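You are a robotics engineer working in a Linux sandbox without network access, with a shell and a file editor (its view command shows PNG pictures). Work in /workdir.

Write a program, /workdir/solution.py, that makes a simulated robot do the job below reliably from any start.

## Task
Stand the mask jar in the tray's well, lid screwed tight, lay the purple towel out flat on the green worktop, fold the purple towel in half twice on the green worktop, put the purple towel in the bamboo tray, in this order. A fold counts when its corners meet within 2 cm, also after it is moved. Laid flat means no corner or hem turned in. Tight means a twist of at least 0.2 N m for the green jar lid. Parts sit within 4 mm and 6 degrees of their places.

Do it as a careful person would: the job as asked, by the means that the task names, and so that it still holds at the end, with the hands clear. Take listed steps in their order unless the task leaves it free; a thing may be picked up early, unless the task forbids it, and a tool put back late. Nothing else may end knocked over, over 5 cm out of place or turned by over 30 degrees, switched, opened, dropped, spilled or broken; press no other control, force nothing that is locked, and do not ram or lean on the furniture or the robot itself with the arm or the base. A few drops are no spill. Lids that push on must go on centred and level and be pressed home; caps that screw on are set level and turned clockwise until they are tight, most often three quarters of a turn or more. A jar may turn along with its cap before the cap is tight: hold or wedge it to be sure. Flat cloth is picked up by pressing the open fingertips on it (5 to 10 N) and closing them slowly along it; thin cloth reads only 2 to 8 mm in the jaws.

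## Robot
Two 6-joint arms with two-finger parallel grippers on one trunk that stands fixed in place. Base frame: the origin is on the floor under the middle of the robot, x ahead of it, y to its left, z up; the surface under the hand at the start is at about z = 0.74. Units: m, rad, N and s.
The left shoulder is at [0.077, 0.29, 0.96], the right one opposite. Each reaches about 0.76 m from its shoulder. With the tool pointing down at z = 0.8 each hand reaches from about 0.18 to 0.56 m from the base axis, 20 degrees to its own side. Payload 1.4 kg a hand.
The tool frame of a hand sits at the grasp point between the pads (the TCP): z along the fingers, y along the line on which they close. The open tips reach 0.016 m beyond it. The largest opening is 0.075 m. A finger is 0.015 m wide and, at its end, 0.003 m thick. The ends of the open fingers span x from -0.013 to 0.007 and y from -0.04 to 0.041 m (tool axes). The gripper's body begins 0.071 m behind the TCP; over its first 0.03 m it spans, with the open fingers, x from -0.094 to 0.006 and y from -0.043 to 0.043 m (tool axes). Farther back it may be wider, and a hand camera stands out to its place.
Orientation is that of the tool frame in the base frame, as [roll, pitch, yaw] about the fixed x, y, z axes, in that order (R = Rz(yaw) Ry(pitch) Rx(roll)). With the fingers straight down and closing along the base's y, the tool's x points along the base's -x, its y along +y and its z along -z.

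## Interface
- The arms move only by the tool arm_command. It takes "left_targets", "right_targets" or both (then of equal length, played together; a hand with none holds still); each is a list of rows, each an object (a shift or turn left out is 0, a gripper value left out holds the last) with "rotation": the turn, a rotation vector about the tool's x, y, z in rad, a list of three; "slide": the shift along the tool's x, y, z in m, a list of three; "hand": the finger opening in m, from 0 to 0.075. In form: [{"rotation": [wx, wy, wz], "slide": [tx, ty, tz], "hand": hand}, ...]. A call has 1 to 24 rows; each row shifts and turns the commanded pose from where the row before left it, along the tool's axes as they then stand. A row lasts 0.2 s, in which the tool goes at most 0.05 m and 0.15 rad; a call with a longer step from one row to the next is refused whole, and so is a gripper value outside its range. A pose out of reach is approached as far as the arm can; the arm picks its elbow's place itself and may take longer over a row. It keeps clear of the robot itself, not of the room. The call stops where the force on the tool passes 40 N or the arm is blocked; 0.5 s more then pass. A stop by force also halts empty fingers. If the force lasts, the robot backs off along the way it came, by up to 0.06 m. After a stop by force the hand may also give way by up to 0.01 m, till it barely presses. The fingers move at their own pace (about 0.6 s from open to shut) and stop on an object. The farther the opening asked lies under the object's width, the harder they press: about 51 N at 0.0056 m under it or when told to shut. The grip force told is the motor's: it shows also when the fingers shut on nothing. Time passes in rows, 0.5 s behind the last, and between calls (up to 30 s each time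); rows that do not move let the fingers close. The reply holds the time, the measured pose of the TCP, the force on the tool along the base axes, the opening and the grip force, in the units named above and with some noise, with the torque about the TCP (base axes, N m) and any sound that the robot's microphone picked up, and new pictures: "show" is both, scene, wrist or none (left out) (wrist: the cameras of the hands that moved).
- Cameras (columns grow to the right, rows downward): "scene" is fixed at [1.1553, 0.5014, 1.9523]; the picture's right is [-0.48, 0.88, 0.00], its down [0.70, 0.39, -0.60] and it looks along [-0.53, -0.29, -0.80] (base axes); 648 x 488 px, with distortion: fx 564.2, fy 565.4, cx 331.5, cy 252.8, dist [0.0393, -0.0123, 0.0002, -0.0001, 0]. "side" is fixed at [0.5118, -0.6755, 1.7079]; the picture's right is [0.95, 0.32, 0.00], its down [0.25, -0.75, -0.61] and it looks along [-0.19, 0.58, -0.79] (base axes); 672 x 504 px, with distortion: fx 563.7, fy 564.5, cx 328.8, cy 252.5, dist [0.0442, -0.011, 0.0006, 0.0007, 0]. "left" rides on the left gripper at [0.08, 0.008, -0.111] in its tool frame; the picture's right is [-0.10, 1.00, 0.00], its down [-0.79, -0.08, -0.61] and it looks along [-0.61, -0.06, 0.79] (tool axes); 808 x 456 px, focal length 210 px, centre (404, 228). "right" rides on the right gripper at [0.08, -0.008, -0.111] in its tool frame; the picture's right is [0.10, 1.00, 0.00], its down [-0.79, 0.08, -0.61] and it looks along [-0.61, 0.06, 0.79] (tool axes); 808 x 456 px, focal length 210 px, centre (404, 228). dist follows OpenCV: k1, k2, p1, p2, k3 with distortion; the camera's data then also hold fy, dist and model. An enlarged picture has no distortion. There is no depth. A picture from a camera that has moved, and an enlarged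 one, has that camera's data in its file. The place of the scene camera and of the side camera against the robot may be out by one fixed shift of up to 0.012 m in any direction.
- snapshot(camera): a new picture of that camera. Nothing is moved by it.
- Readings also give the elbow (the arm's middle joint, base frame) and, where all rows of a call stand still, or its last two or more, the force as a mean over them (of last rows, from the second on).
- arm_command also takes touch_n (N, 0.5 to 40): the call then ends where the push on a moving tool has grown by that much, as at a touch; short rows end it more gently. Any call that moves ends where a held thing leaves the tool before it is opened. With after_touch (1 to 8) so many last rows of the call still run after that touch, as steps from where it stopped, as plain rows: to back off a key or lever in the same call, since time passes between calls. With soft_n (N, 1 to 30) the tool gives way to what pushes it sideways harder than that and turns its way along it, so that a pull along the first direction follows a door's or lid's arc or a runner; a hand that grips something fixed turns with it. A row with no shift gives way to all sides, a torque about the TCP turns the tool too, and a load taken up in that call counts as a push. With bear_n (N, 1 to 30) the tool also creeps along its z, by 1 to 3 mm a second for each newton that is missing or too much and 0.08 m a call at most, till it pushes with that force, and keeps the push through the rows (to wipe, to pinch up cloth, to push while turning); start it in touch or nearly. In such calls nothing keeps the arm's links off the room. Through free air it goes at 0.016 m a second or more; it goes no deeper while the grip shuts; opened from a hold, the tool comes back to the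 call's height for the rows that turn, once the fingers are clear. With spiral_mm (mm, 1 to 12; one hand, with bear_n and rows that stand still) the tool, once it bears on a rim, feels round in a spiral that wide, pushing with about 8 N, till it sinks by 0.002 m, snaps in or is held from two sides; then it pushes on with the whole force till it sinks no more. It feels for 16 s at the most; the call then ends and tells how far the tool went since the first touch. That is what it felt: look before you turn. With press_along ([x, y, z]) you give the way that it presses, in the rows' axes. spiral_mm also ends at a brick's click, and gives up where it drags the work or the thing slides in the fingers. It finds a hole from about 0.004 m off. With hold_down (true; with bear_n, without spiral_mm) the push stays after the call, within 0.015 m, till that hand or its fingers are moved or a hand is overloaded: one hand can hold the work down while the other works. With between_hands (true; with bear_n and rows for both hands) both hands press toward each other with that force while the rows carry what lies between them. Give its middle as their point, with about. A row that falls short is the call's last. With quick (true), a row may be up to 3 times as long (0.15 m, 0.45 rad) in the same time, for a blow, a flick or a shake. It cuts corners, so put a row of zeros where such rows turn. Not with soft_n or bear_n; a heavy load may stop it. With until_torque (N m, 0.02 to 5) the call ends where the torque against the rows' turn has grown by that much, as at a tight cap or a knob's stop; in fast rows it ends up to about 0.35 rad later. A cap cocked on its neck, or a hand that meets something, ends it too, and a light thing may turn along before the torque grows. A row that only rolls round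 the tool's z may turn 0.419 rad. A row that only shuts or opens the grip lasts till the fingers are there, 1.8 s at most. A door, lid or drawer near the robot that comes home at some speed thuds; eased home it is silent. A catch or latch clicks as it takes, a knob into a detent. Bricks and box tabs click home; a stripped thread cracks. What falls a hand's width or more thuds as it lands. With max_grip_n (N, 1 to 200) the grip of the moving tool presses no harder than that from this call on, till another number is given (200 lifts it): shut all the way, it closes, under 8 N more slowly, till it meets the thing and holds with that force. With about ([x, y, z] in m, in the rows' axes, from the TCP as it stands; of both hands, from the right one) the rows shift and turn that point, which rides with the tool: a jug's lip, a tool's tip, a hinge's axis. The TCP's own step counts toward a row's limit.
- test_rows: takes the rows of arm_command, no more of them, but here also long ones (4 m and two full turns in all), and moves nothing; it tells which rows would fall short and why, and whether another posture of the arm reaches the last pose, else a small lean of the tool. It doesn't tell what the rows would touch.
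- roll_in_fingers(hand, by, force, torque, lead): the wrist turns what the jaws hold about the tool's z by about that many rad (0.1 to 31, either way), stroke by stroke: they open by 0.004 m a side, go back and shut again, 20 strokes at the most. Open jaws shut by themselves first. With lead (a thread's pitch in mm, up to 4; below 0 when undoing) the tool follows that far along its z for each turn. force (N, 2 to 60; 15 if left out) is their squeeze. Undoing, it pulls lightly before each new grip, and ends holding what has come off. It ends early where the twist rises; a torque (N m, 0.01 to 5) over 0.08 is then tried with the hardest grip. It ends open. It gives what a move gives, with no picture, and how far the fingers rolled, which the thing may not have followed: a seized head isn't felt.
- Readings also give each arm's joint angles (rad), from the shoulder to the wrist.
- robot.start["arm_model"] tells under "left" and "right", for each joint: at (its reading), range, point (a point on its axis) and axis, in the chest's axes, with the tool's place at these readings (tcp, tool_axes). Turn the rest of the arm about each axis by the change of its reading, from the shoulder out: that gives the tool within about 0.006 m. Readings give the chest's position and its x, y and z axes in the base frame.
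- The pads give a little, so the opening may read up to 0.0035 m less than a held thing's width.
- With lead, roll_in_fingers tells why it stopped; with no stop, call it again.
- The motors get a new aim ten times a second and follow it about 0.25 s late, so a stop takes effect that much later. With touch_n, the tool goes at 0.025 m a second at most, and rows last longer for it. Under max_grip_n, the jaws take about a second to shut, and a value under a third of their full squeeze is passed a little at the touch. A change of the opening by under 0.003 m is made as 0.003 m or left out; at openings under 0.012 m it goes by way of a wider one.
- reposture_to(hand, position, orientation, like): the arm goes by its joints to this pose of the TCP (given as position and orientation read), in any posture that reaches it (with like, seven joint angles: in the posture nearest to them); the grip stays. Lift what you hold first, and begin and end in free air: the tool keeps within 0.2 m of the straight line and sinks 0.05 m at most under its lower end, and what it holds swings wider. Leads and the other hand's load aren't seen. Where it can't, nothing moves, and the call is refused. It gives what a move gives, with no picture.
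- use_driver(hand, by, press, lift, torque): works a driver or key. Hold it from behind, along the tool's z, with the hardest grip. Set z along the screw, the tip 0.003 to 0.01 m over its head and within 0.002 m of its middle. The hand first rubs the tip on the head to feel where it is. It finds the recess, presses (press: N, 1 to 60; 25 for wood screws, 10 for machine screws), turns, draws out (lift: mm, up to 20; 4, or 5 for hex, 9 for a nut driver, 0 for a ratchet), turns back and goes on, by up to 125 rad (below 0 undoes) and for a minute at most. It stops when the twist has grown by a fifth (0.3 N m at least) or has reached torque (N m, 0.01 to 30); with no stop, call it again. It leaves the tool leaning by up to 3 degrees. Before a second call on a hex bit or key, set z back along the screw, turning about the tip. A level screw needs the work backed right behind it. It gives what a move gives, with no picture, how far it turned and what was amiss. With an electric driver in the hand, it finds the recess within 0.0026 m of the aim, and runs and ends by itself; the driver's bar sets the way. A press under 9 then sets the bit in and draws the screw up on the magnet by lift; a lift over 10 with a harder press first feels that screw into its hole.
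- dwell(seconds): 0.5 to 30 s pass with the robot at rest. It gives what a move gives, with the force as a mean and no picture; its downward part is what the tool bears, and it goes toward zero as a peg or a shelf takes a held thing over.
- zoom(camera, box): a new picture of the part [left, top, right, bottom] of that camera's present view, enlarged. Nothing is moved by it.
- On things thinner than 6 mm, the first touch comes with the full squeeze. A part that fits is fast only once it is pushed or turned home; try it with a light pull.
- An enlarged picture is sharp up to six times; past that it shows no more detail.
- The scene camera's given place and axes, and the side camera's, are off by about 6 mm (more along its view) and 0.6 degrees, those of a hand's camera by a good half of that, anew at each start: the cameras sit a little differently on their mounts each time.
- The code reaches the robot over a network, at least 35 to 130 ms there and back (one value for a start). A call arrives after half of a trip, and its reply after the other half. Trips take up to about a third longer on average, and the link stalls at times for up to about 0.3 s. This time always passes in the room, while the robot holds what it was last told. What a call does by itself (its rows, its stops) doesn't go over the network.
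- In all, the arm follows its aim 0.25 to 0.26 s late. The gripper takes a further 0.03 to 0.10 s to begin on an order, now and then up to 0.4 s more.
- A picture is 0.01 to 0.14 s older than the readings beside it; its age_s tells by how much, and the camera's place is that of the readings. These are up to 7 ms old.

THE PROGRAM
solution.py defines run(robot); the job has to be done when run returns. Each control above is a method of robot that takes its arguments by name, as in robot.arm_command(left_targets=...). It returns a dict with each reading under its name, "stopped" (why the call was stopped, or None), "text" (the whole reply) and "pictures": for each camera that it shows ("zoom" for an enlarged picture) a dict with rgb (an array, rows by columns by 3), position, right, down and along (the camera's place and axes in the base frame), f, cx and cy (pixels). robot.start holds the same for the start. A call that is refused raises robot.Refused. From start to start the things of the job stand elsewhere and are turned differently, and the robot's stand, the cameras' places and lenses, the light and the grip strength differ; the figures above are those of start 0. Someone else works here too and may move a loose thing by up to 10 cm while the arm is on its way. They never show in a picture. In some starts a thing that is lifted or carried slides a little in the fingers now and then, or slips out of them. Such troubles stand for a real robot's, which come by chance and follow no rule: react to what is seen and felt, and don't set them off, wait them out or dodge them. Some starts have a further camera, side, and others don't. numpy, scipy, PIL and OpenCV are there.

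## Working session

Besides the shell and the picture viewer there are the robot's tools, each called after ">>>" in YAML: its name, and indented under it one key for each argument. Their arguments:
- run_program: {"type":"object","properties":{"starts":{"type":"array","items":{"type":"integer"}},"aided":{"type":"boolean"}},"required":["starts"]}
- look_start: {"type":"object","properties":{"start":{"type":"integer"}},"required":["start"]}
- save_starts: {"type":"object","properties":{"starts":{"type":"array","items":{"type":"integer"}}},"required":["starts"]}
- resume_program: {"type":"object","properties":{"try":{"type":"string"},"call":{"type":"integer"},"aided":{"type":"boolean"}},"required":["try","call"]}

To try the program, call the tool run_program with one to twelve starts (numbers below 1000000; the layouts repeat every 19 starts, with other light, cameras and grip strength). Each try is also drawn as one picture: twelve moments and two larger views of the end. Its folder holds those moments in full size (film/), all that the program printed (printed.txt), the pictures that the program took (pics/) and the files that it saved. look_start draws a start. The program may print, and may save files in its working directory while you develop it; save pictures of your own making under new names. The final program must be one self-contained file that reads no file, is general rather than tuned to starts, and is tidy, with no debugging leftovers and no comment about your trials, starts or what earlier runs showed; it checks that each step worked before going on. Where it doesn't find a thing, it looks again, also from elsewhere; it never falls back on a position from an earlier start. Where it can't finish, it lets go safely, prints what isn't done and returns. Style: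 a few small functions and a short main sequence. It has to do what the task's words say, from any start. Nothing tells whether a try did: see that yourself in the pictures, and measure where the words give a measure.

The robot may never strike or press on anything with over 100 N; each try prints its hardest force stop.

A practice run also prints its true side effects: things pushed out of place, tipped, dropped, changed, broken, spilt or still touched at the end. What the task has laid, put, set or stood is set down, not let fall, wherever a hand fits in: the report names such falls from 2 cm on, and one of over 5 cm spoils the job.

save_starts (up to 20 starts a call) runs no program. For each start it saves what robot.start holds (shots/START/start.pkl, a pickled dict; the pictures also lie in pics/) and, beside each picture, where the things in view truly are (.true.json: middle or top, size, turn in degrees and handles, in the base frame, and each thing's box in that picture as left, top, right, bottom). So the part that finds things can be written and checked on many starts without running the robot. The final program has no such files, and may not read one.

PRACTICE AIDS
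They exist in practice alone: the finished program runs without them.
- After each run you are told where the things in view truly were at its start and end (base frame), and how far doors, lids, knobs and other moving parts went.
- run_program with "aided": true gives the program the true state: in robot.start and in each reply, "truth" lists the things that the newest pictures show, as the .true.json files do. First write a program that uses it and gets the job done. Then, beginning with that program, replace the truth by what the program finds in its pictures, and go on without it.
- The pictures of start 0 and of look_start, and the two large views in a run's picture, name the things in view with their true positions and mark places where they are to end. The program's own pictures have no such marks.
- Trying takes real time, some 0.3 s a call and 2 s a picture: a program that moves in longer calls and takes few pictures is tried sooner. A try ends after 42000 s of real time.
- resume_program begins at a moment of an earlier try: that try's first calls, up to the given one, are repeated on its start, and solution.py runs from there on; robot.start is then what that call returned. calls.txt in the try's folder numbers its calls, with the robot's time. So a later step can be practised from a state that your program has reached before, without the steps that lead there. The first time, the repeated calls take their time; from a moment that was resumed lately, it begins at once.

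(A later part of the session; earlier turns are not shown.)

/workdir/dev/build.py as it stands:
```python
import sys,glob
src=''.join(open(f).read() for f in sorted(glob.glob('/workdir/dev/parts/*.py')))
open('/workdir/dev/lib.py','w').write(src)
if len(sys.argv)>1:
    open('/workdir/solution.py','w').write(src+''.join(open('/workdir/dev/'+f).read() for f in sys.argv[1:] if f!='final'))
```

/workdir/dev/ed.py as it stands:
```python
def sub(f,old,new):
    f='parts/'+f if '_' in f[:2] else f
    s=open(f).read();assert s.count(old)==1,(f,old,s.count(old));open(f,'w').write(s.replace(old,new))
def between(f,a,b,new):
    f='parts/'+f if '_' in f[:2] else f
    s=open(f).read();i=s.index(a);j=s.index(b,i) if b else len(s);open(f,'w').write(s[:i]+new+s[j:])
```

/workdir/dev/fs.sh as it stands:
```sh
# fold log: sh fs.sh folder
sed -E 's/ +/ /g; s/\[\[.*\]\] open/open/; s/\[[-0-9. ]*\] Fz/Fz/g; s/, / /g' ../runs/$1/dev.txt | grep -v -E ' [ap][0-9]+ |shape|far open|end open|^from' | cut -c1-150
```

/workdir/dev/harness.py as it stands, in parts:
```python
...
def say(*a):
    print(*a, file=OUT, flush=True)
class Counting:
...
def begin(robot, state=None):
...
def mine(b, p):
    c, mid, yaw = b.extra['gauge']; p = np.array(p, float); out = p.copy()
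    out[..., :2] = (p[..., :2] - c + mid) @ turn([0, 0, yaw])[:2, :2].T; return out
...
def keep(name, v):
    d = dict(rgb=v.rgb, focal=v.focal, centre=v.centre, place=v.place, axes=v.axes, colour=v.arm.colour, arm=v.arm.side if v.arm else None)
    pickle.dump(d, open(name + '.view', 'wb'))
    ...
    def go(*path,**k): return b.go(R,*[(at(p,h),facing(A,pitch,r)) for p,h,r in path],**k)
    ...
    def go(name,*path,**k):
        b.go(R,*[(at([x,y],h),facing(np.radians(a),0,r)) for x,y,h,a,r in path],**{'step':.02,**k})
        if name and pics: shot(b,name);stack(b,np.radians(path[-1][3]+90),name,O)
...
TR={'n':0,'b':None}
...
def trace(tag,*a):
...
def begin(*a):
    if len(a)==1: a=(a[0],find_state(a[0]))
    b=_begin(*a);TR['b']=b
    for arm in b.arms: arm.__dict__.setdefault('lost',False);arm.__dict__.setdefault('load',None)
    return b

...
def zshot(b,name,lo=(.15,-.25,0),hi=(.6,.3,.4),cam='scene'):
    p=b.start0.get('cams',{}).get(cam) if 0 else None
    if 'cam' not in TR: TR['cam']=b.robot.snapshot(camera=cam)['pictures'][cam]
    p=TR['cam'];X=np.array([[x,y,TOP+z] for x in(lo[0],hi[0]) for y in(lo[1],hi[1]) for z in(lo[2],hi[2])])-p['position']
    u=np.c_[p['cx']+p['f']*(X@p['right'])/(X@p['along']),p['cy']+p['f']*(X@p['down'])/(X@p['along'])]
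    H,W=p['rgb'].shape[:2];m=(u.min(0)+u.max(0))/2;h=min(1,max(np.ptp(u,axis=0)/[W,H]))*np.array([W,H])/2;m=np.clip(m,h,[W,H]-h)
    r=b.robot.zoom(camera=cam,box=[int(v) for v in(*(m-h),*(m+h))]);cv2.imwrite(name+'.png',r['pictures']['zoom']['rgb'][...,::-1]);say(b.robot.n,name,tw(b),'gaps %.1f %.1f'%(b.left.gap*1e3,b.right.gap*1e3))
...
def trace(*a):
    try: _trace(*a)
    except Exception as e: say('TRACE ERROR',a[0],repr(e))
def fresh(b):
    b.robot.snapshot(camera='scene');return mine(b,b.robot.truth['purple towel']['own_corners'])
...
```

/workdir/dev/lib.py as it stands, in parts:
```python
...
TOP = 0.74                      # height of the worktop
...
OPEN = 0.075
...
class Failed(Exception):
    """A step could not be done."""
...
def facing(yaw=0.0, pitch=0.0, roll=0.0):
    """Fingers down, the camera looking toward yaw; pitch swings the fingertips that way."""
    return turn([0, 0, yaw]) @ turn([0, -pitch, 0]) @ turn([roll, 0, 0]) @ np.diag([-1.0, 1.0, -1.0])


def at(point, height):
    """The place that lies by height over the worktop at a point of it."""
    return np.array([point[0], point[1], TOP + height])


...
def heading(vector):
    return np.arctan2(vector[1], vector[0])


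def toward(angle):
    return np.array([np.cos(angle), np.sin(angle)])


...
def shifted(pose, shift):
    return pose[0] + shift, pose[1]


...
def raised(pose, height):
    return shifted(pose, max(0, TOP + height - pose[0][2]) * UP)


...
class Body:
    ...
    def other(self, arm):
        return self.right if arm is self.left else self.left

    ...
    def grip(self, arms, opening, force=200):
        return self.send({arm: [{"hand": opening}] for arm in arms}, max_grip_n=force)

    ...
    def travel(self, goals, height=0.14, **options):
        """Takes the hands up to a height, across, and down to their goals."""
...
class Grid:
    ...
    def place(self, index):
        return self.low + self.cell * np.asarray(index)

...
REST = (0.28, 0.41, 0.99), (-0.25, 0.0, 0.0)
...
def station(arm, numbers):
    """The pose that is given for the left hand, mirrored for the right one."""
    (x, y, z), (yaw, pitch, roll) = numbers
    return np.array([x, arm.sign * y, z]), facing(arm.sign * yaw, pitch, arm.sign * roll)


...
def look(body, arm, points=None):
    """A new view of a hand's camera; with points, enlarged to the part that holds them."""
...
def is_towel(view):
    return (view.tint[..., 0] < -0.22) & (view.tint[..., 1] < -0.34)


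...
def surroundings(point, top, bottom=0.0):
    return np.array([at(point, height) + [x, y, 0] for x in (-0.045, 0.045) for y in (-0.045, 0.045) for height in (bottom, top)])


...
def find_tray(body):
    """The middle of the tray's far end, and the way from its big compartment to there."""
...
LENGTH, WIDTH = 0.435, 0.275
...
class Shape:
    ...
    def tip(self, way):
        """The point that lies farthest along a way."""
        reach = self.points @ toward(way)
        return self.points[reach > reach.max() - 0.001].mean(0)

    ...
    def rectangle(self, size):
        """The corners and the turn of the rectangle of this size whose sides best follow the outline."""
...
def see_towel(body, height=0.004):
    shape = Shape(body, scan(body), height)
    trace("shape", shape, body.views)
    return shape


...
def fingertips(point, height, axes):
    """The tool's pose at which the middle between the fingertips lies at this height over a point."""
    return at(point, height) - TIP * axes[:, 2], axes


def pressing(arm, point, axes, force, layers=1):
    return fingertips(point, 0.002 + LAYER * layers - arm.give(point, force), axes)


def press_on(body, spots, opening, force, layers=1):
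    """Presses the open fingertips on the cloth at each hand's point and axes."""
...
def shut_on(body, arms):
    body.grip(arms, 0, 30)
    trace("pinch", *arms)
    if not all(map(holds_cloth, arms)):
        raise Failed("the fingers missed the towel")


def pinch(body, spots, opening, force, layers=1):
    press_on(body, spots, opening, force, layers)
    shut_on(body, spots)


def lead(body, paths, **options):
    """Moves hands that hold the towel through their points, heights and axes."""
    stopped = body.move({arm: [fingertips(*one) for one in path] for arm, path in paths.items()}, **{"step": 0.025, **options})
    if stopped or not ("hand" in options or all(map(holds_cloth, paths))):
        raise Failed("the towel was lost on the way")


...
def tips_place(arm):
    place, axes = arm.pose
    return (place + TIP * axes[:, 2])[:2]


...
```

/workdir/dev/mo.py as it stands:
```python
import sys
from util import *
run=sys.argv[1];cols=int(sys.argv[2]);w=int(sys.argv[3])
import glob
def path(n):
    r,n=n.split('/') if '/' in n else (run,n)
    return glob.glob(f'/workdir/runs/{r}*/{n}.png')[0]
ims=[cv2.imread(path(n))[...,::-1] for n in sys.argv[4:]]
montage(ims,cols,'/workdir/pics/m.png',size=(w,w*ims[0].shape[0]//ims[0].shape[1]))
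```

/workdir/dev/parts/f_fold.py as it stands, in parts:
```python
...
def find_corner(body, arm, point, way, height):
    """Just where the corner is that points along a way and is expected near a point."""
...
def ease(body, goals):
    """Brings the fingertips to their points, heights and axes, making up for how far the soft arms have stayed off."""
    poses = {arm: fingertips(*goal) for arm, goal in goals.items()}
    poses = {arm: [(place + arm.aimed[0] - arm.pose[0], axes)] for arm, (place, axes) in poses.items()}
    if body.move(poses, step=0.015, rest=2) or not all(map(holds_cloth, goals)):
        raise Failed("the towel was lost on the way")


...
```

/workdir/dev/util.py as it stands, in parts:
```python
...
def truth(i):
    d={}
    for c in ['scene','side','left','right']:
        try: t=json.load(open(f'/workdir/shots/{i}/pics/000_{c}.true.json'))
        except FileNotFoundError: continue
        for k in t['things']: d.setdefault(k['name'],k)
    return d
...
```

>>> resume_program:
  try: "066_start64"
  call: 226
  aided: true

```text
start 64: the program ran to its end; ended at 567 s after 82 calls; force stops 0; side effects: none; picture: runs/070_start64/film.png
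truly, at the start (base frame, m): mask jar middle [0.315, 0.23, 0.764], turned 95.0 degrees; green jar lid middle [0.519, 0.296, 0.747], turned -33.0 degrees; purple towel middle [0.552, 0.049, 0.764], its own corners [[0.462, 0.003, 0.743], [0.617, -0.064, 0.743], [0.69, 0.079, 0.754], [0.458, 0.025, 0.762]], 26% lying open; green worktop top [0.535, -0.012, 0.74], turned -90.0 degrees; tray top [0.401, -0.348, 0.745], turned -90.0 degrees; compact lid middle [0.405, 0.57, 0.814], turned to -0.0 degrees (shut 0.0, open 115.0); blush compact middle [0.405, 0.57, 0.805], turned -90.0 degrees; tester wipe middle [0.504, 0.517, 0.804], its own corners [[0.473, 0.55, 0.803], [0.475, 0.49, 0.803], [0.535, 0.484, 0.803], [0.533, 0.544, 0.803]], 100% lying open; stray mascara middle [0.495, 0.63, 0.86], turned 0.0 degrees; tester brush middle [0.438, 0.687, 0.808], turned 86.0 degrees; bamboo tray middle [0.437, -0.348, 0.753], turned -90.0 degrees; tester brush middle [0.438, 0.727, 0.808], turned 86.0 degrees; glass cloth middle [0.638, 0.588, 0.803], its own corners [[0.559, 0.66, 0.804], [0.567, 0.512, 0.803], [0.714, 0.517, 0.803], [0.706, 0.665, 0.803]], 100% lying open
truly, at the end (base frame, m): mask jar middle [0.57, -0.348, 0.769], turned -36.0 degrees; green jar lid middle [0.57, -0.348, 0.791], turned -65.0 degrees; purple towel middle [0.396, -0.343, 0.757], its own corners [[0.292, -0.27, 0.756], [0.303, -0.265, 0.771], [0.301, -0.27, 0.749], [0.292, -0.287, 0.754]], 26% lying open; green worktop top [0.535, -0.012, 0.74], turned -90.0 degrees; tray top [0.401, -0.348, 0.745], turned -90.0 degrees; compact lid middle [0.405, 0.57, 0.814], turned to -0.0 degrees (shut 0.0, open 115.0); blush compact middle [0.405, 0.57, 0.805], turned -90.0 degrees; bamboo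 tray middle [0.437, -0.348, 0.753], turned -90.0 degrees; tester wipe middle [0.504, 0.517, 0.804], its own corners [[0.473, 0.55, 0.803], [0.475, 0.49, 0.803], [0.535, 0.484, 0.803], [0.533, 0.544, 0.803]], 100% lying open; pink scent flask middle [0.375, -0.633, 0.774], turned -85.0 degrees; stray mascara middle [0.495, 0.63, 0.86], turned 0.0 degrees; tester brush middle [0.438, 0.687, 0.808], turned 86.0 degrees; purple scent flask middle [0.391, -0.703, 0.774], turned -87.0 degrees; atomiser pump middle [0.525, -0.653, 0.782], turned -90.0 degrees; tester brush middle [0.438, 0.727, 0.808], turned 86.0 degrees; atomiser pump middle [0.525, -0.703, 0.782], turned -90.0 degrees
truly, parts that move: compact lid turns from 0 (shut) to 115 (open) degrees: -0 at the start, -0 to -0 on the way, -0 at the end
```

```bash
cd /workdir/dev; sh fs.sh 070_start64; python3 mo.py 070_start64 3 520 $(cd ../runs/070_start64; ls p[0-9]*.png | sed 's/.png//'; ls o*.png | tail -1 | sed 's/.png//')
```

```text
232 corner l [278. 237.] seen-true [(3 -1.6 -0.7)]
234 corner r [ 290. -192.] seen-true [(0 -2.7 1.8)]
236 inset [ 11.4 -23.6] [ 3.3 22.6]
237 pinch l [294 214 18] Fz 3.8 gap 4.4 r [297 -170 20] Fz 3.8 gap 3.9
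240 corner l [468. 246.] seen-true [(2 -5.4 -2.9)]
242 corner r [ 460. -180.] seen-true [(1 -7.3 2.5)]
245 corner l [481. 251.] seen-true [(2 -3.9 0.4)]
247 corner r [ 459. -178.] seen-true [(1 -4.6 0.4)]
248 landed [ 0.6 -1.4] [-0.8 0.4] open 0.52 top 47
250 open top-bottom R/L [-7 15] z [3 39] [-4 9] z [5 13] at [463 -176] [489 266]
252 FOLD1 top-bottom R/L [3 9] z [3 11] [-4 9] z [5 13] at [463 -176] [489 266]
258 corner r [ 456. -174.] seen-true [(0 -10.5 -7.1) (1 -7.5 1.9)]
260 inset [-32.8 8.5]
261 pinch r [426 -154 20] Fz 8.9 gap 7.8
264 corner r [503. 18.] seen-true [(2 -2.7 13.3) (3 -0.7 4.3)]
268 landed [ 3.2 -2. ] open 0.27 top 70
270 open at [511 10] along [1 10 -3 -9] across [5 8 -10 -4] z [5 11 34 40] spread 22
272 FOLD2 at [512 14] along [-3 6 3 -6] across [6 8 -10 -4] z [3 8 11 33] spread 18
281 TURNED at [311 -36] along [-2 6 2 -6] across [5 8 -9 -4] z [3 9 12 32] spread 17
287 pinch r [400 -160 24] Fz 10.9 gap 14.3
288 pinched at [312 -46] along [-2 7 3 -7] across [6 8 -10 -3] z [3 8 11 33] spread 18
292 way at [302 -101] along [-4 4 4 -4] across [6 10 -9 -8] z [3 8 10 27] spread 20
295 way at [302 -183] along [-3 5 2 -5] across [5 11 -7 -8] z [3 8 8 19] spread 21
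298 way at [296 -257] along [-3 3 6 -5] across [-3 11 -3 -5] z [34 26 42 56] spread 17
301 way at [299 -273] along [-4 4 6 -6] across [-4 15 -2 -9] z [9 14 16 31] spread 25
305 END at [299 -272] along [-4 5 5 -6] across [-3 14 -3 -8] z [9 14 16 31] spread 25
wall 257.2833847999573 566.6
```

View /workdir/pics/m.png

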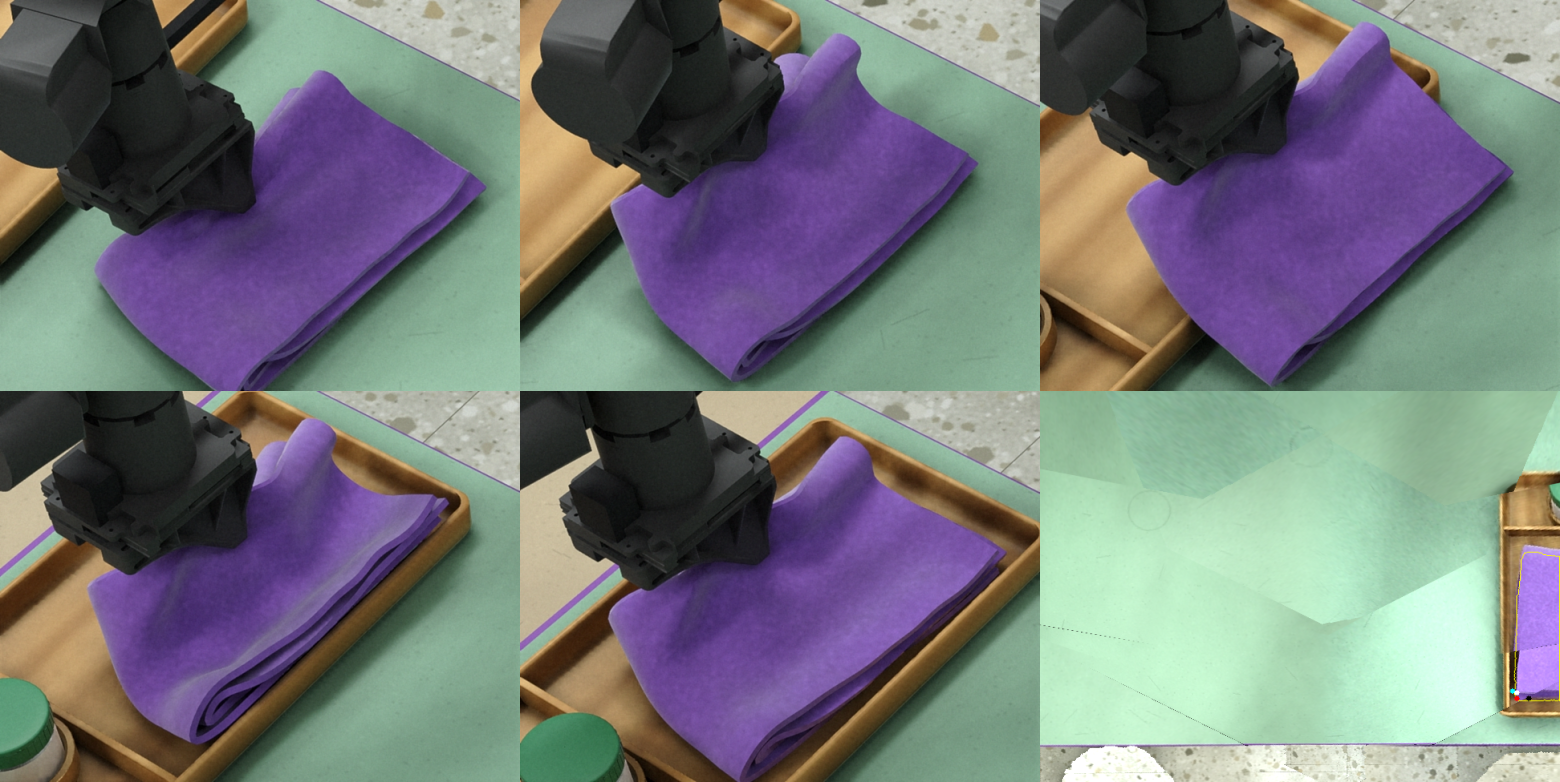

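```bash
cd /workdir/dev; grep shape ../runs/070_start64/dev.txt | cut -c1-16; cat > exp60.py <<'E'
def turn2(body, shape, sgn):
    arm, (end, along) = body.right, find_tray(body)
    corners, angle = shape.rectangle((0.145, 0.228))
    start, goal = corners.mean(0), end - 0.208 * along + 0.24 * toward(heading(along) + np.pi / 2)
    y0=0 if sgn>0 else 1.3
    press_on(body, {arm: (start, facing(angle+y0))}, OPEN, 5, layers=4)
    body.go(arm, *(pressing(arm, point, facing(yaw+y0), 5, 4) for point, yaw in
                   zip(np.linspace(start, goal, 5), np.linspace(angle, heading(along) + sgn*np.pi / 2, 5))), step=0.02)
    body.go(arm, raised(arm.aimed, 0.08))
    trace("stack", "TURNED")
def draw2(body, shape, off=0., D=.021, h=.06, force=12):
    arm, (end, along) = body.right, find_tray(body)
    corners, angle = shape.rectangle((0.228, 0.145))
    middle, left, axes = end - (0.208-off) * along, toward(heading(along) + np.pi / 2), facing(heading(along))
    point = corners[:2].mean(0) + D * toward(angle + np.pi / 2)+off*along
    pinch(body, {arm: (point, facing(angle, 0, 0.15))}, OPEN, force, layers=2.5)
    trace("stack", "pinched"); trace("pic", arm)
    for path in ([(point, 0.03, facing(angle)), (middle + ((point - middle) @ left - 0.02) * left, h, axes),
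                      (middle + 0.07 * left, h, axes)], [(middle + 0.02 * left, h-.005, axes)], [(middle - 0.025 * left, 0.04, axes)]):
        lead(body, {arm: path}, step=0.02, rest=2); trace("stack", "way"); trace("pic", arm)
    trace('look',arm,tips_place(arm))
    body.grip([arm], OPEN)
    body.go(arm, *(shifted(arm.aimed, [*(-0.035 * left), height]) for height in (0.005, 0.08)), step=0.015)
    trace("stack", "END");trace("pic", arm)
def run(robot):
    t=time.time();b=begin(robot)
    try:
        turn2(b,see_towel(b,.015),-1)
        draw2(b,see_towel(b,.015),.01)
    except Exception:
        import traceback;say(traceback.format_exc())
E
python3 build.py harness.py exp60.py
```

```text
229 shape 1.017 
255 shape 0.520 
275 shape 0.289 
284 shape 0.282 
308 shape 0.262 
```

>>> resume_program:
  try: "070_start64"
  call: 275
  aided: true

```text
start 64: the program ran to its end; ended at 566 s after 33 calls; force stops 0; side effects: none; picture: runs/071_start64/film.png
truly, at the start (base frame, m): mask jar middle [0.315, 0.23, 0.764], turned 95.0 degrees; green jar lid middle [0.519, 0.296, 0.747], turned -33.0 degrees; purple towel middle [0.552, 0.049, 0.764], its own corners [[0.462, 0.003, 0.743], [0.617, -0.064, 0.743], [0.69, 0.079, 0.754], [0.458, 0.025, 0.762]], 26% lying open; green worktop top [0.535, -0.012, 0.74], turned -90.0 degrees; tray top [0.401, -0.348, 0.745], turned -90.0 degrees; compact lid middle [0.405, 0.57, 0.814], turned to -0.0 degrees (shut 0.0, open 115.0); blush compact middle [0.405, 0.57, 0.805], turned -90.0 degrees; tester wipe middle [0.504, 0.517, 0.804], its own corners [[0.473, 0.55, 0.803], [0.475, 0.49, 0.803], [0.535, 0.484, 0.803], [0.533, 0.544, 0.803]], 100% lying open; stray mascara middle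 [0.495, 0.63, 0.86], turned 0.0 degrees; tester brush middle [0.438, 0.687, 0.808], turned 86.0 degrees; bamboo tray middle [0.437, -0.348, 0.753], turned -90.0 degrees; tester brush middle [0.438, 0.727, 0.808], turned 86.0 degrees; glass cloth middle [0.638, 0.588, 0.803], its own corners [[0.559, 0.66, 0.804], [0.567, 0.512, 0.803], [0.714, 0.517, 0.803], [0.706, 0.665, 0.803]], 100% lying open
truly, at the end (base frame, m): mask jar middle [0.57, -0.348, 0.769], turned -36.0 degrees; green jar lid middle [0.57, -0.348, 0.791], turned -65.0 degrees; purple towel middle [0.395, -0.341, 0.757], its own corners [[0.493, -0.422, 0.754], [0.486, -0.42, 0.763], [0.49, -0.397, 0.748], [0.502, -0.399, 0.755]], 27% lying open; green worktop top [0.535, -0.012, 0.74], turned -90.0 degrees; tray top [0.401, -0.348, 0.745], turned -90.0 degrees; bamboo tray middle [0.437, -0.348, 0.753], turned -90.0 degrees; pink scent flask middle [0.375, -0.633, 0.774], turned -85.0 degrees; compact lid middle [0.405, 0.57, 0.814], turned to -0.0 degrees (shut 0.0, open 115.0); blush compact middle [0.405, 0.57, 0.805], turned -90.0 degrees; atomiser pump middle [0.525, -0.653, 0.782], turned -90.0 degrees; tester wipe middle [0.504, 0.517, 0.804], its own corners [[0.473, 0.55, 0.803], [0.475, 0.49, 0.803], [0.535, 0.484, 0.803], [0.533, 0.544, 0.803]], 100% lying open; purple scent flask middle [0.391, -0.703, 0.774], turned -87.0 degrees; atomiser pump middle [0.525, -0.703, 0.782], turned -90.0 degrees; pump holder middle [0.525, -0.703, 0.769], turned -90.0 degrees; stray mascara middle [0.495, 0.63, 0.86], turned 0.0 degrees; atomiser pump middle [0.525, -0.753, 0.782], turned -90.0 degrees
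truly, parts that move: compact lid turns from 0 (shut) to 115 (open) degrees: -0 at the start, -0 to -0 on the way, -0 at the end
```

```bash
cd /workdir/dev; sh fs.sh 071_start64; python3 mo.py 071_start64 4 420 $(cd ../runs/071_start64; ls p[0-9]*.png | sed 's/.png//'; ls l*.png | tail -1 | sed 's/.png//') 070/c258 070/o255
```

```text
284 TURNED at [521 -158] along [-2 6 5 -8] across [6 10 -9 -6] z [3 9 11 31] spread 21
290 pinch r [425 -150 24] Fz 11.0 gap 14.5
291 pinched at [515 -165] along [1 9 -1 -10] across [5 10 -9 -5] z [4 9 10 28] spread 24
295 way at [496 -298] along [0 11 -2 -10] across [7 9 -13 -3] z [47 59 70 85] spread 25
298 way at [493 -353] along [-2 10 0 -9] across [2 7 -11 1] z [30 50 72 86] spread 20
301 way at [492 -396] along [-2 10 0 -9] across [2 6 -10 1] z [19 37 60 73] spread 20
307 END at [495 -408] along [-3 9 0 -7] across [12 11 -12 -11] z [8 15 14 23] spread 26
```

View /workdir/pics/m.png

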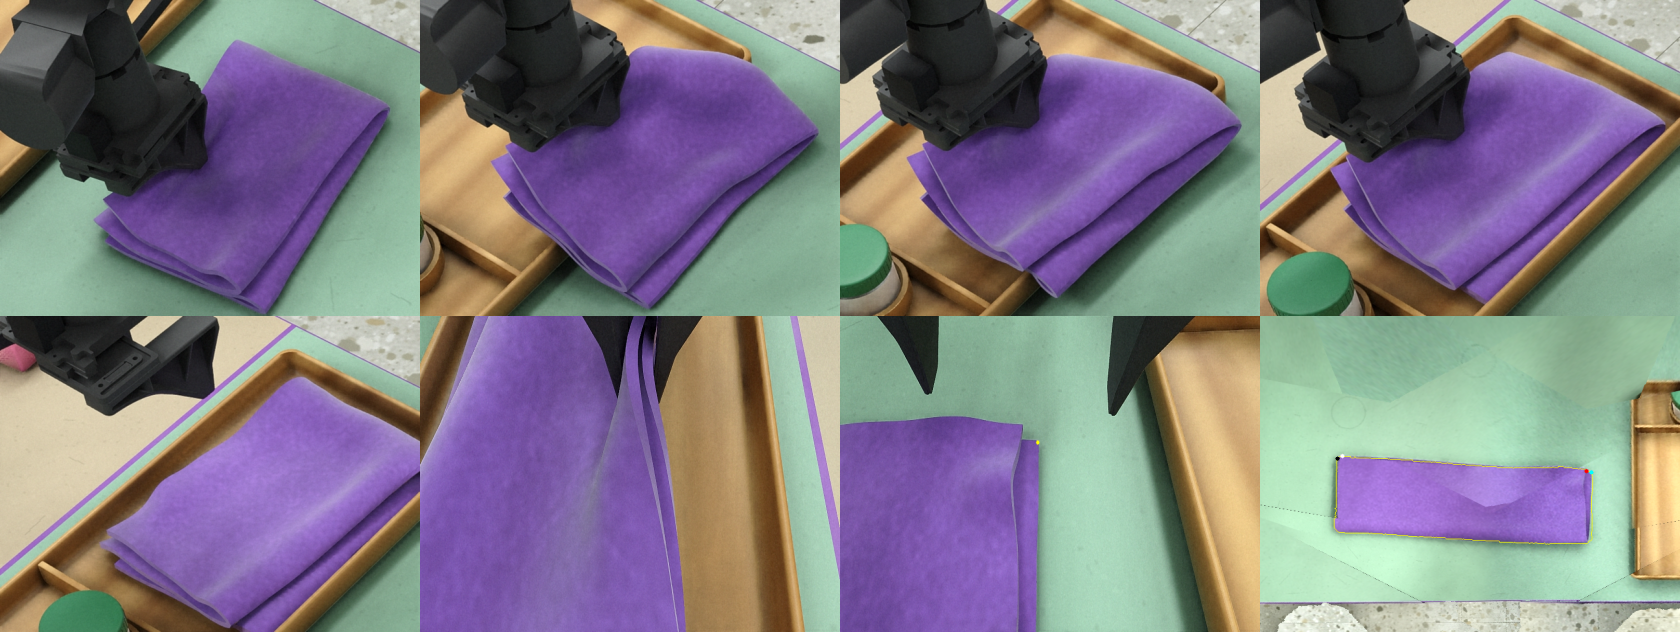

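```bash
cd /workdir/dev; cat > exp61.py <<'E'
def pat4(b):
    c=fresh(b)[[2,3,0,1]];t=b.robot.truth['purple towel'];return c,mine(b,t['centre'])[:2]
def delta(b,tag,c0,sg):
    c,_=pat4(b);d=(c-c[0])-(c0-c0[0]);I=lambda a:np.round(a*1e3).astype(int).tolist()
    say(b.robot.n,tag,'toward hand',I(-sg*d[1:,1]),'x',I(d[1:,0]),'| now y',I((c-c[0])[1:,1]),'x',I((c-c[0])[1:,0]),'z',I(c[:,2]-TOP),'gap %.1f'%b.g)
def cross(b,sg,roll,h,low,D=.021,r0=.15,pic=False):
    arm=b.right;s=see_towel(b,.012);end,along=find_tray(b) if 'tray' not in TR else TR['tray'];TR['tray']=end,along
    c0,m=pat4(b);mid=end-.208*along;rim=mid[1]+.093
    y=(c0[:,1].max() if sg<0 else c0[:,1].mean()-.138);x=m[0]
    F=lambda r:facing(0,0,sg*r)
    P=np.array([x,y+sg*D])
    pinch(b,{arm:(P,F(r0))},OPEN,12,layers=2.5 if sg>0 else 4);b.g=arm.gap*1e3
    x=mid[0];Y=lambda d:[x,rim-sg*d]
    first=[(P,.025,F(roll/2)),(Y(-.07),.035,F(roll)),(Y(-.035),h,F(roll))] if sg>0 else [(P,h,F(roll))]
    lead(b,{arm:first+[(Y(.02),h,F(roll))]},step=.02)
    if pic: trace('pic',arm)
    lead(b,{arm:[(Y(.06),low,F(roll)),(Y(.125),low,F(roll)),(Y(.135),low,F(0))]+([] if sg>0 else [(Y(.2),.02,F(0))])},step=.02,rest=2)
    if pic: trace('pic',arm)
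    b.grip([arm],OPEN);b.go(arm,*(shifted(arm.aimed,[0,-sg*.025,z]) for z in(.02,.08)),step=.015)
    delta(b,f'{"closed" if sg>0 else "open"} roll {roll} h {h} low {low}',c0,sg)
def run(robot):
    t=time.time();b=begin(robot)
    try:
        cross(b,1,-.45,.05,.03,pic=True);cross(b,-1,-.45,.05,.025,pic=True)
        cross(b,1,0,.05,.03);cross(b,-1,0,.05,.025)
        cross(b,1,-.7,.06,.04);cross(b,-1,-.7,.06,.04)
    except Exception:
        import traceback;say(traceback.format_exc())
E
python3 build.py harness.py exp61.py
```

```text
(no output)
```

>>> resume_program:
  try: "070_start64"
  call: 284
  aided: true

```text
start 64: the program ran to its end; ended at 702 s after 79 calls; force stops 1, the hardest at 78 N; side effects: none; picture: runs/072_start64/film.png
truly, at the start (base frame, m): mask jar middle [0.315, 0.23, 0.764], turned 95.0 degrees; green jar lid middle [0.519, 0.296, 0.747], turned -33.0 degrees; purple towel middle [0.552, 0.049, 0.764], its own corners [[0.462, 0.003, 0.743], [0.617, -0.064, 0.743], [0.69, 0.079, 0.754], [0.458, 0.025, 0.762]], 26% lying open; green worktop top [0.535, -0.012, 0.74], turned -90.0 degrees; tray top [0.401, -0.348, 0.745], turned -90.0 degrees; compact lid middle [0.405, 0.57, 0.814], turned to -0.0 degrees (shut 0.0, open 115.0); blush compact middle [0.405, 0.57, 0.805], turned -90.0 degrees; tester wipe middle [0.504, 0.517, 0.804], its own corners [[0.473, 0.55, 0.803], [0.475, 0.49, 0.803], [0.535, 0.484, 0.803], [0.533, 0.544, 0.803]], 100% lying open; stray mascara middle [0.495, 0.63, 0.86], turned 0.0 degrees; tester brush middle [0.438, 0.687, 0.808], turned 86.0 degrees; bamboo tray middle [0.437, -0.348, 0.753], turned -90.0 degrees; tester brush middle [0.438, 0.727, 0.808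], turned 86.0 degrees; glass cloth middle [0.638, 0.588, 0.803], its own corners [[0.559, 0.66, 0.804], [0.567, 0.512, 0.803], [0.714, 0.517, 0.803], [0.706, 0.665, 0.803]], 100% lying open
truly, at the end (base frame, m): mask jar middle [0.568, -0.284, 0.769], turned -35.0 degrees; green jar lid middle [0.568, -0.284, 0.791], turned -64.0 degrees; purple towel middle [0.4, -0.134, 0.759], its own corners [[0.319, -0.01, 0.746], [0.394, -0.128, 0.762], [0.345, -0.301, 0.748], [0.3, -0.042, 0.743]], 38% lying open; green worktop top [0.535, -0.012, 0.74], turned -90.0 degrees; tray top [0.398, -0.274, 0.745], turned -93.0 degrees; bamboo tray middle [0.435, -0.277, 0.753], turned -93.0 degrees; compact lid middle [0.405, 0.57, 0.814], turned to -0.0 degrees (shut 0.0, open 115.0); blush compact middle [0.405, 0.57, 0.805], turned -90.0 degrees; tester wipe middle [0.504, 0.517, 0.804], its own corners [[0.473, 0.55, 0.803], [0.475, 0.49, 0.803], [0.535, 0.484, 0.803], [0.533, 0.544, 0.803]], 100% lying open; stray mascara middle [0.495, 0.63, 0.86], turned 0.0 degrees; tester brush middle [0.438, 0.687, 0.808], turned 86.0 degrees; tester brush middle [0.438, 0.727, 0.808], turned 86.0 degrees; glass cloth middle [0.638, 0.588, 0.803], its own corners [[0.559, 0.66, 0.804], [0.567, 0.512, 0.803], [0.714, 0.517, 0.803], [0.706, 0.665, 0.803]], 100% lying open
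truly, parts that move: compact lid turns from 0 (shut) to 115 (open) degrees: -0 at the start, -0 to -0 on the way, -0 at the end
```

```bash
cd /workdir/dev; sh fs.sh 072_start64 | grep -v pinch; python3 mo.py 072_start64 4 420 $(cd ../runs/072_start64; ls p[0-9]*.png | sed 's/.png//')
```

```text
299 closed roll -0.45 h 0.05 low 0.03 toward hand [13 12 1] x [-1 -5 -4] | now y [-15 3 8] x [-9 -9 0] z [9 14 16 26] gap 20.2
313 open roll -0.45 h 0.05 low 0.025 toward hand [228 234 239] x [-48 -39 -31] | now y [213 237 247] x [-57 -48 -31] z [8 3 8 7] gap 10.6
325 closed roll 0 h 0.05 low 0.03 toward hand [-30 -28 -27] x [-2 0 10] | now y [243 265 274] x [-59 -48 -21] z [8 3 7 10] gap 5.3
337 open roll 0 h 0.05 low 0.025 toward hand [14 22 23] x [0 7 4] | now y [257 287 297] x [-59 -41 -17] z [8 3 8 6] gap 8.3
 ! 344 arm_command ['stopped in row 1 (right hand): the force on the tool passed its limit at 78 N (the readings are from after the stop); the command
349 closed roll -0.7 h 0.06 low 0.04 toward hand [110 116 118] x [-13 -13 -5] | now y [147 171 179] x [-71 -54 -22] z [8 29 44 42] gap 53.6
363 open roll -0.7 h 0.06 low 0.04 toward hand [112 120 -6] x [26 27 70] | now y [259 291 173] x [-46 -27 48] z [8 3 6 22] gap 15.0
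```

View /workdir/pics/m.png

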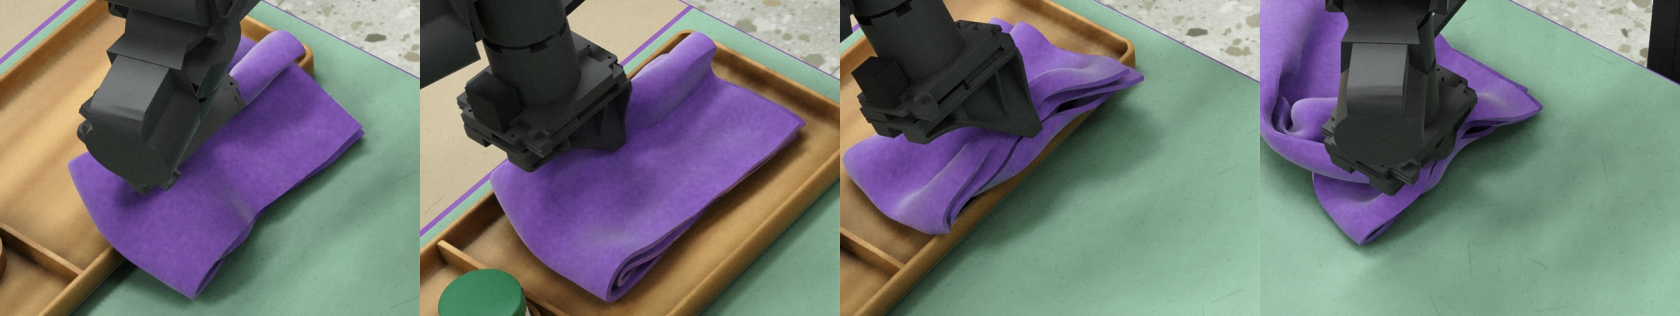

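```bash
cd /workdir/dev
cat > exp62.py <<'E'
def delta(b,tag,c0):
    c=fresh(b)[[2,3,0,1]];d=(c-c[0])-(c0-c0[0]);I=lambda a:np.round(a*1e3).astype(int).tolist()
    say(b.robot.n,tag,'toward hand',I(-d[1:,1]),'x',I(d[1:,0]),'z',I(c[:,2]-TOP),'at',I(c[0,:2]))
def cross(b,roll,h,low,D=.021,r0=.15,off=.01):
    arm=b.right;s=see_towel(b,.015);end,along=find_tray(b)
    c0=fresh(b)[[2,3,0,1]];mid=end-.208*along;rim=mid[1]+.093;say('tray',mid*1e3)
    corners, angle = s.rectangle((0.228, 0.145))
    P = corners[:2].mean(0) + D * toward(angle + np.pi / 2)+off*along
    F=lambda r:facing(0,0,r)
    pinch(b,{arm:(P,facing(angle,0,r0))},OPEN,12,layers=2.5)
    x=mid[0]+off;Y=lambda d:[x,rim-d]
    lead(b,{arm:[(P,.02,F(roll/2)),(Y(-.07),.03,F(roll)),(Y(-.035),h,F(roll)),(Y(.02),h,F(roll))]},step=.02)
    trace('pic',arm)
    lead(b,{arm:[(Y(.06),low,F(roll)),(Y(.125),low,F(roll)),(Y(.13),low,F(0))]},step=.02,rest=2)
    trace('pic',arm)
    b.grip([arm],OPEN);delta(b,'open',c0);b.go(arm,*(shifted(arm.aimed,[0,y,z]) for y,z in((0,.035-low),(-.03,.04-low),(-.03,.08))),step=.015)
    delta(b,f'roll {roll} h {h} low {low}',c0);trace('pic',arm)
def run(robot):
    t=time.time();b=begin(robot)
    try:
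        cross(b,-.45,.05,.022)
    except Exception:
        import traceback;say(traceback.format_exc())
E
python3 build.py harness.py exp62.py; grep shape ../runs/071_start64/dev.txt | cut -c1-16
```

```text
278 shape 0.288 
287 shape 0.276 
```

>>> resume_program:
  try: "071_start64"
  call: 287
  aided: true

```text
start 64: the program ran to its end; ended at 574 s after 17 calls; force stops 0; side effects: none; picture: runs/073_start64/film.png
truly, at the start (base frame, m): mask jar middle [0.315, 0.23, 0.764], turned 95.0 degrees; green jar lid middle [0.519, 0.296, 0.747], turned -33.0 degrees; purple towel middle [0.552, 0.049, 0.764], its own corners [[0.462, 0.003, 0.743], [0.617, -0.064, 0.743], [0.69, 0.079, 0.754], [0.458, 0.025, 0.762]], 26% lying open; green worktop top [0.535, -0.012, 0.74], turned -90.0 degrees; tray top [0.401, -0.348, 0.745], turned -90.0 degrees; compact lid middle [0.405, 0.57, 0.814], turned to -0.0 degrees (shut 0.0, open 115.0); blush compact middle [0.405, 0.57, 0.805], turned -90.0 degrees; tester wipe middle [0.504, 0.517, 0.804], its own corners [[0.473, 0.55, 0.803], [0.475, 0.49, 0.803], [0.535, 0.484, 0.803], [0.533, 0.544, 0.803]], 100% lying open; stray mascara middle [0.495, 0.63, 0.86], turned 0.0 degrees; tester brush middle [0.438, 0.687, 0.808], turned 86.0 degrees; bamboo tray middle [0.437, -0.348, 0.753], turned -90.0 degrees; tester brush middle [0.438, 0.727, 0.808], turned 86.0 degrees; glass cloth middle [0.638, 0.588, 0.803], its own corners [[0.559, 0.66, 0.804], [0.567, 0.512, 0.803], [0.714, 0.517, 0.803], [0.706, 0.665, 0.803]], 100% lying open
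truly, at the end (base frame, m): mask jar middle [0.57, -0.348, 0.769], turned -36.0 degrees; green jar lid middle [0.57, -0.348, 0.791], turned -65.0 degrees; purple towel middle [0.404, -0.352, 0.757], its own corners [[0.499, -0.433, 0.759], [0.489, -0.432, 0.765], [0.499, -0.408, 0.748], [0.505, -0.413, 0.754]], 27% lying open; green worktop top [0.535, -0.012, 0.74], turned -90.0 degrees; tray top [0.401, -0.348, 0.745], turned -90.0 degrees; bamboo tray middle [0.437, -0.348, 0.753], turned -90.0 degrees; pink scent flask middle [0.375, -0.633, 0.774], turned -85.0 degrees; atomiser pump middle [0.525, -0.653, 0.782], turned -90.0 degrees; compact lid middle [0.405, 0.57, 0.814], turned to -0.0 degrees (shut 0.0, open 115.0); blush compact middle [0.405, 0.57, 0.805], turned -90.0 degrees; purple scent flask middle [0.391, -0.703, 0.774], turned -87.0 degrees; tester wipe middle [0.504, 0.517, 0.804], its own corners [[0.473, 0.55, 0.803], [0.475, 0.49, 0.803], [0.535, 0.484, 0.803], [0.533, 0.544, 0.803]], 100% lying open; atomiser pump middle [0.525, -0.703, 0.782], turned -90.0 degrees; pump holder middle [0.525, -0.703, 0.769], turned -90.0 degrees; stray mascara middle [0.495, 0.63, 0.86], turned 0.0 degrees; atomiser pump middle [0.525, -0.753, 0.782], turned -90.0 degrees
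truly, parts that move: compact lid turns from 0 (shut) to 115 (open) degrees: -0 at the start, -0 to -0 on the way, -0 at the end
```

```bash
cd /workdir/dev; sh fs.sh 073_start64; python3 mo.py 073_start64 3 420 $(cd ../runs/073_start64; ls p[0-9]*.png | sed 's/.png//')
```

```text
tray [ 400. -348.]
294 pinch r [418 -147 24] Fz 9.6 gap 17.3
301 open toward hand [9 10 12] x [-2 -9 -6] z [8 14 18 24] at [501 -406]
303 roll -0.45 h 0.05 low 0.022 toward hand [9 10 12] x [-2 -7 -4] z [8 14 19 25] at [501 -406]
```

View /workdir/pics/m.png

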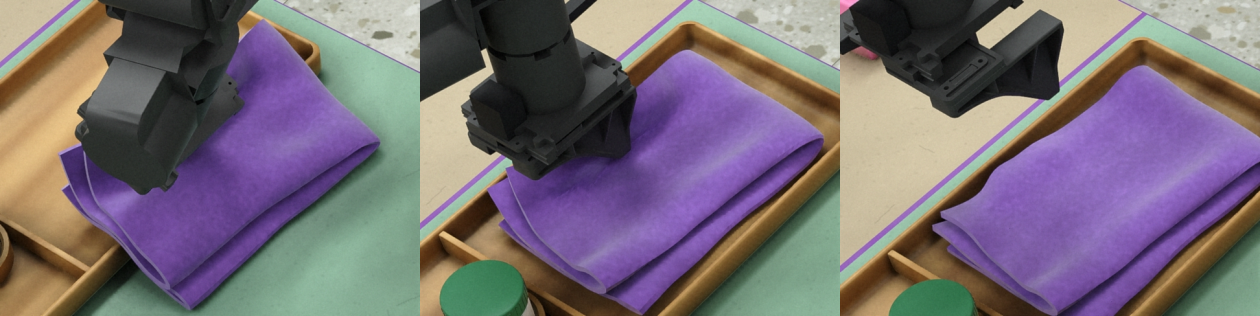

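```bash
cd /workdir/dev; python3 - <<'E'
from ed import *
between('f_fold.py','def second_fold(',None,'''def farthest(view, y, low, high):
    """How far forward the cloth reaches between two heights, taking it to lie in the upright plane at y."""
    cloth = ndimage.binary_opening(is_towel(view) & view.clear, iterations=2)
    rays = view.rays(np.argwhere(cloth)[:, ::-1])
    x, _, z = (view.place + rays * (y - view.place[1]) / rays[:, 1:2]).T
    return max(x[(z > TOP + low) & (z < TOP + high)], default=np.nan)


P2 = dict(D=0.011, w=0.03, s=0.033, h=0.039, force=11, roll=0.1)
def second_fold(body, shape):
    """The right hand takes the strip's right end, draws the strip toward itself and turns that end over onto the other."""
    arm, angle = body.right, shape.rectangle((WIDTH / 2, LENGTH))[1]
    ahead, left = toward(angle), toward(angle + np.pi / 2)
    corner, inset = shape.tip(angle - 1.1), P2['D'] * left - P2['w'] * ahead
    axes = facing(angle, 0.15, P2['roll'])
    body.travel({arm: fingertips(corner + inset, 0.07, axes)}, 0.1, hand=OPEN, rest=2)
    corner = find_corner(body, arm, corner, angle - 1.25, 0.007)
    press_on(body, {arm: (corner + inset, axes)}, OPEN, P2['force'], layers=2)
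    inset = (tips_place(arm) - corner) @ np.c_[ahead, left]
    trace("inset", inset)
    shut_on(body, [arm])
    if arm.gap < 0.006:
        raise Failed("the fingers caught one layer only")
    end, along = find_tray(body)
    x, rim = tips_place(arm)[0], (end - 0.172 * along)[1] + 0.095
    axes = facing(0, 0.15)
    lead(body, {arm: [(tips_place(arm), 0.025, axes), ([x, rim], 0.115, axes), ([x, rim - 0.05], 0.175, axes),
                      ([x, rim + 0.1], 0.14, axes)]}, rest=2)
    corner = find_corner(body, arm, np.array([x + 0.045, rim + 0.255]), 0.785, 0.013)
    goal = corner + [inset[0], -inset[1] - P2['s']]
    body.travel({body.left: (at(corner + [-0.035, 0.17], 0.08), facing(-np.pi / 2, 0.45))}, 0.1, hand=OPEN, rest=0)
    lead(body, {arm: [(goal - [0, 0.05], 0.094, axes), (goal - [0, 0.012], 0.055, axes)]}, step=0.02, rest=2)
    corner, tips = find_corner(body, arm, corner, 0.785, 0.013), tips_place(arm)
    view = look(body, body.left, surroundings(corner, 0.1))
    beyond = farthest(view, tips[1], 0.05, 0.12) - farthest(view, corner[1], -0.005, 0.02)
    trace("beyond", beyond, view)
    if not abs(beyond) < 0.04:
        raise Failed("the towel's ends were not seen together")
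    goal = np.array([tips[0] - beyond - 0.005, corner[1] - inset[1] - P2['s']])
    ease(body, {arm: (goal, P2['h'], axes)})
    trace("landed", tips_place(arm) - goal); trace("stack", "held")
    body.grip([arm], OPEN)
    trace("stack", "open")
    body.go(arm, shifted(arm.aimed, [0, 0.05, 0]), shifted(arm.aimed, [0, 0.04, 0.065]), step=0.015)
    trace("stack", "FOLD2")


# ---------------------------------------------------------------- putting the towel in the tray

def turn_packet(body, shape):
    """Presses on the folded towel and slides it round, so that it lies along the tray with its open side toward it."""
    arm, (end, along) = body.right, find_tray(body)
    corners, angle = shape.rectangle((0.145, 0.228))
    start, goal = corners.mean(0), end - 0.208 * along + 0.24 * toward(heading(along) + np.pi / 2)
    press_on(body, {arm: (start, facing(angle + 1.3))}, OPEN, 5, layers=4)
    body.go(arm, *(pressing(arm, point, facing(yaw + 1.3), 5, 4) for point, yaw in
                   zip(np.linspace(start, goal, 5), np.linspace(angle, heading(along) - np.pi / 2, 5))), step=0.02)
    body.go(arm, raised(arm.aimed, 0.08))
    trace("stack", "TURNED")


def draw_into_tray(body, shape):
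    """Takes the folded towel by all layers of its open side and draws it over the rim."""
    arm, (end, along) = body.right, find_tray(body)
    corners, angle = shape.rectangle((0.228, 0.145))
    middle, left, axes = end - 0.198 * along, toward(heading(along) + np.pi / 2), facing(heading(along))
    point = corners[:2].mean(0) + 0.01 * along + 0.021 * toward(angle + np.pi / 2)
    pinch(body, {arm: (point, facing(angle, 0, 0.15))}, OPEN, 12, layers=2.5)
    if arm.gap < 0.012:
        raise Failed("the fingers did not catch all layers")
    way = ((0.135, 0.05), (0.07, 0.055), (0.02, 0.04), (-0.03, 0.03))
    lead(body, {arm: [(point, 0.025, facing(angle)), *((middle + by * left, height, axes) for by, height in way)]}, step=0.02, rest=2)
    body.grip([arm], OPEN)
    body.go(arm, *(shifted(arm.aimed, [*(-0.03 * left), height]) for height in (0.012, 0.08)), step=0.015)
    trace("stack", "END")
''')
E
cat >> harness.py <<'E'
_trace4=trace
def trace(tag,*a):
    b=TR['b']
    if tag=='beyond':
        v=a[1];cv2.imwrite(f'l{b.robot.n}.png',v.rgb[::-1,::-1,::-1]);keep(f'l{b.robot.n}',v);out=''
        if 'purple towel' in b.robot.truth: c=mine(b,b.robot.truth['purple towel']['own_corners']);out='true %.1f'%((c[:2,0].max()-c[2:,0].max())*1e3)
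        say(b.robot.n,'beyond %.1f'%(a[0]*1e3),out)
    else: _trace4(tag,*a)
E
cat > exp63.py <<'E'
def run(robot):
    t=time.time();b=begin(robot);P2.update(D=.004)
    try:
        second_fold(b,see_towel(b,.008))
        turn_packet(b,see_towel(b,.015))
        draw_into_tray(b,see_towel(b,.015));b.travel({b.right:station(b.right,REST)});c=fresh(b).mean(0);zshot(b,'p999',(c[0]-.23,c[1]-.03,0),(c[0]+.03,c[1]+.16,.03))
    except Exception:
        import traceback;say(traceback.format_exc())
E
python3 build.py harness.py exp63.py
```

```text
(no output)
```

>>> resume_program:
  try: "066_start57"
  call: 174
  aided: true

```text
start 57: the program ran to its end; ended at 307 s after 9 calls; force stops 0; side effects: fa towel is still touched; picture: runs/074_start57/film.png
truly, at the start (base frame, m): mask jar middle [0.412, 0.37, 0.764], turned 0.0 degrees; green jar lid middle [0.506, 0.371, 0.747], turned 146.0 degrees; purple towel middle [0.357, 0.093, 0.764], its own corners [[0.27, 0.072, 0.743], [0.391, -0.031, 0.743], [0.471, 0.134, 0.743], [0.257, 0.111, 0.765]], 26% lying open; green worktop top [0.435, -0.012, 0.74], turned -90.0 degrees; tray top [0.301, -0.348, 0.745], turned -90.0 degrees; bamboo tray middle [0.337, -0.348, 0.753], turned -90.0 degrees; tester wipe middle [0.404, 0.517, 0.804], its own corners [[0.373, 0.55, 0.803], [0.375, 0.49, 0.803], [0.435, 0.484, 0.803], [0.433, 0.544, 0.803]], 100% lying open; compact lid middle [0.305, 0.57, 0.814], turned to -0.0 degrees (shut 0.0, open 115.0); blush compact middle [0.305, 0.57, 0.805], turned -90.0 degrees
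truly, at the end (base frame, m): mask jar middle [0.469, -0.348, 0.769], turned -125.0 degrees; green jar lid middle [0.469, -0.348, 0.791], turned 179.0 degrees; purple towel middle [0.401, 0.024, 0.747], its own corners [[0.471, -0.16, 0.768], [0.457, -0.164, 0.761], [0.466, 0.238, 0.745], [0.46, 0.244, 0.756]], 47% lying open; green worktop top [0.435, -0.012, 0.74], turned -90.0 degrees; tray top [0.3, -0.348, 0.745], turned -90.0 degrees; bamboo tray middle [0.337, -0.348, 0.753], turned -90.0 degrees; compact lid middle [0.305, 0.57, 0.814], turned to -0.0 degrees (shut 0.0, open 115.0); blush compact middle [0.305, 0.57, 0.805], turned -90.0 degrees; tester wipe middle [0.404, 0.517, 0.804], its own corners [[0.373, 0.55, 0.803], [0.375, 0.49, 0.803], [0.435, 0.484, 0.803], [0.433, 0.544, 0.803]], 100% lying open; stray mascara middle [0.395, 0.63, 0.86], turned 0.0 degrees; tester brush middle [0.338, 0.687, 0.808], turned 86.0 degrees; glass cloth middle [0.538, 0.588, 0.803], its own corners [[0.459, 0.66, 0.804], [0.467, 0.512, 0.803], [0.614, 0.517, 0.803], [0.606, 0.665, 0.803]], 100% lying open; tester brush middle [0.338, 0.727, 0.808], turned 86.0 degrees
truly, parts that move: compact lid turns from 0 (shut) to 115 (open) degrees: -0 at the start, -0 to -0 on the way, -0 at the end
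```

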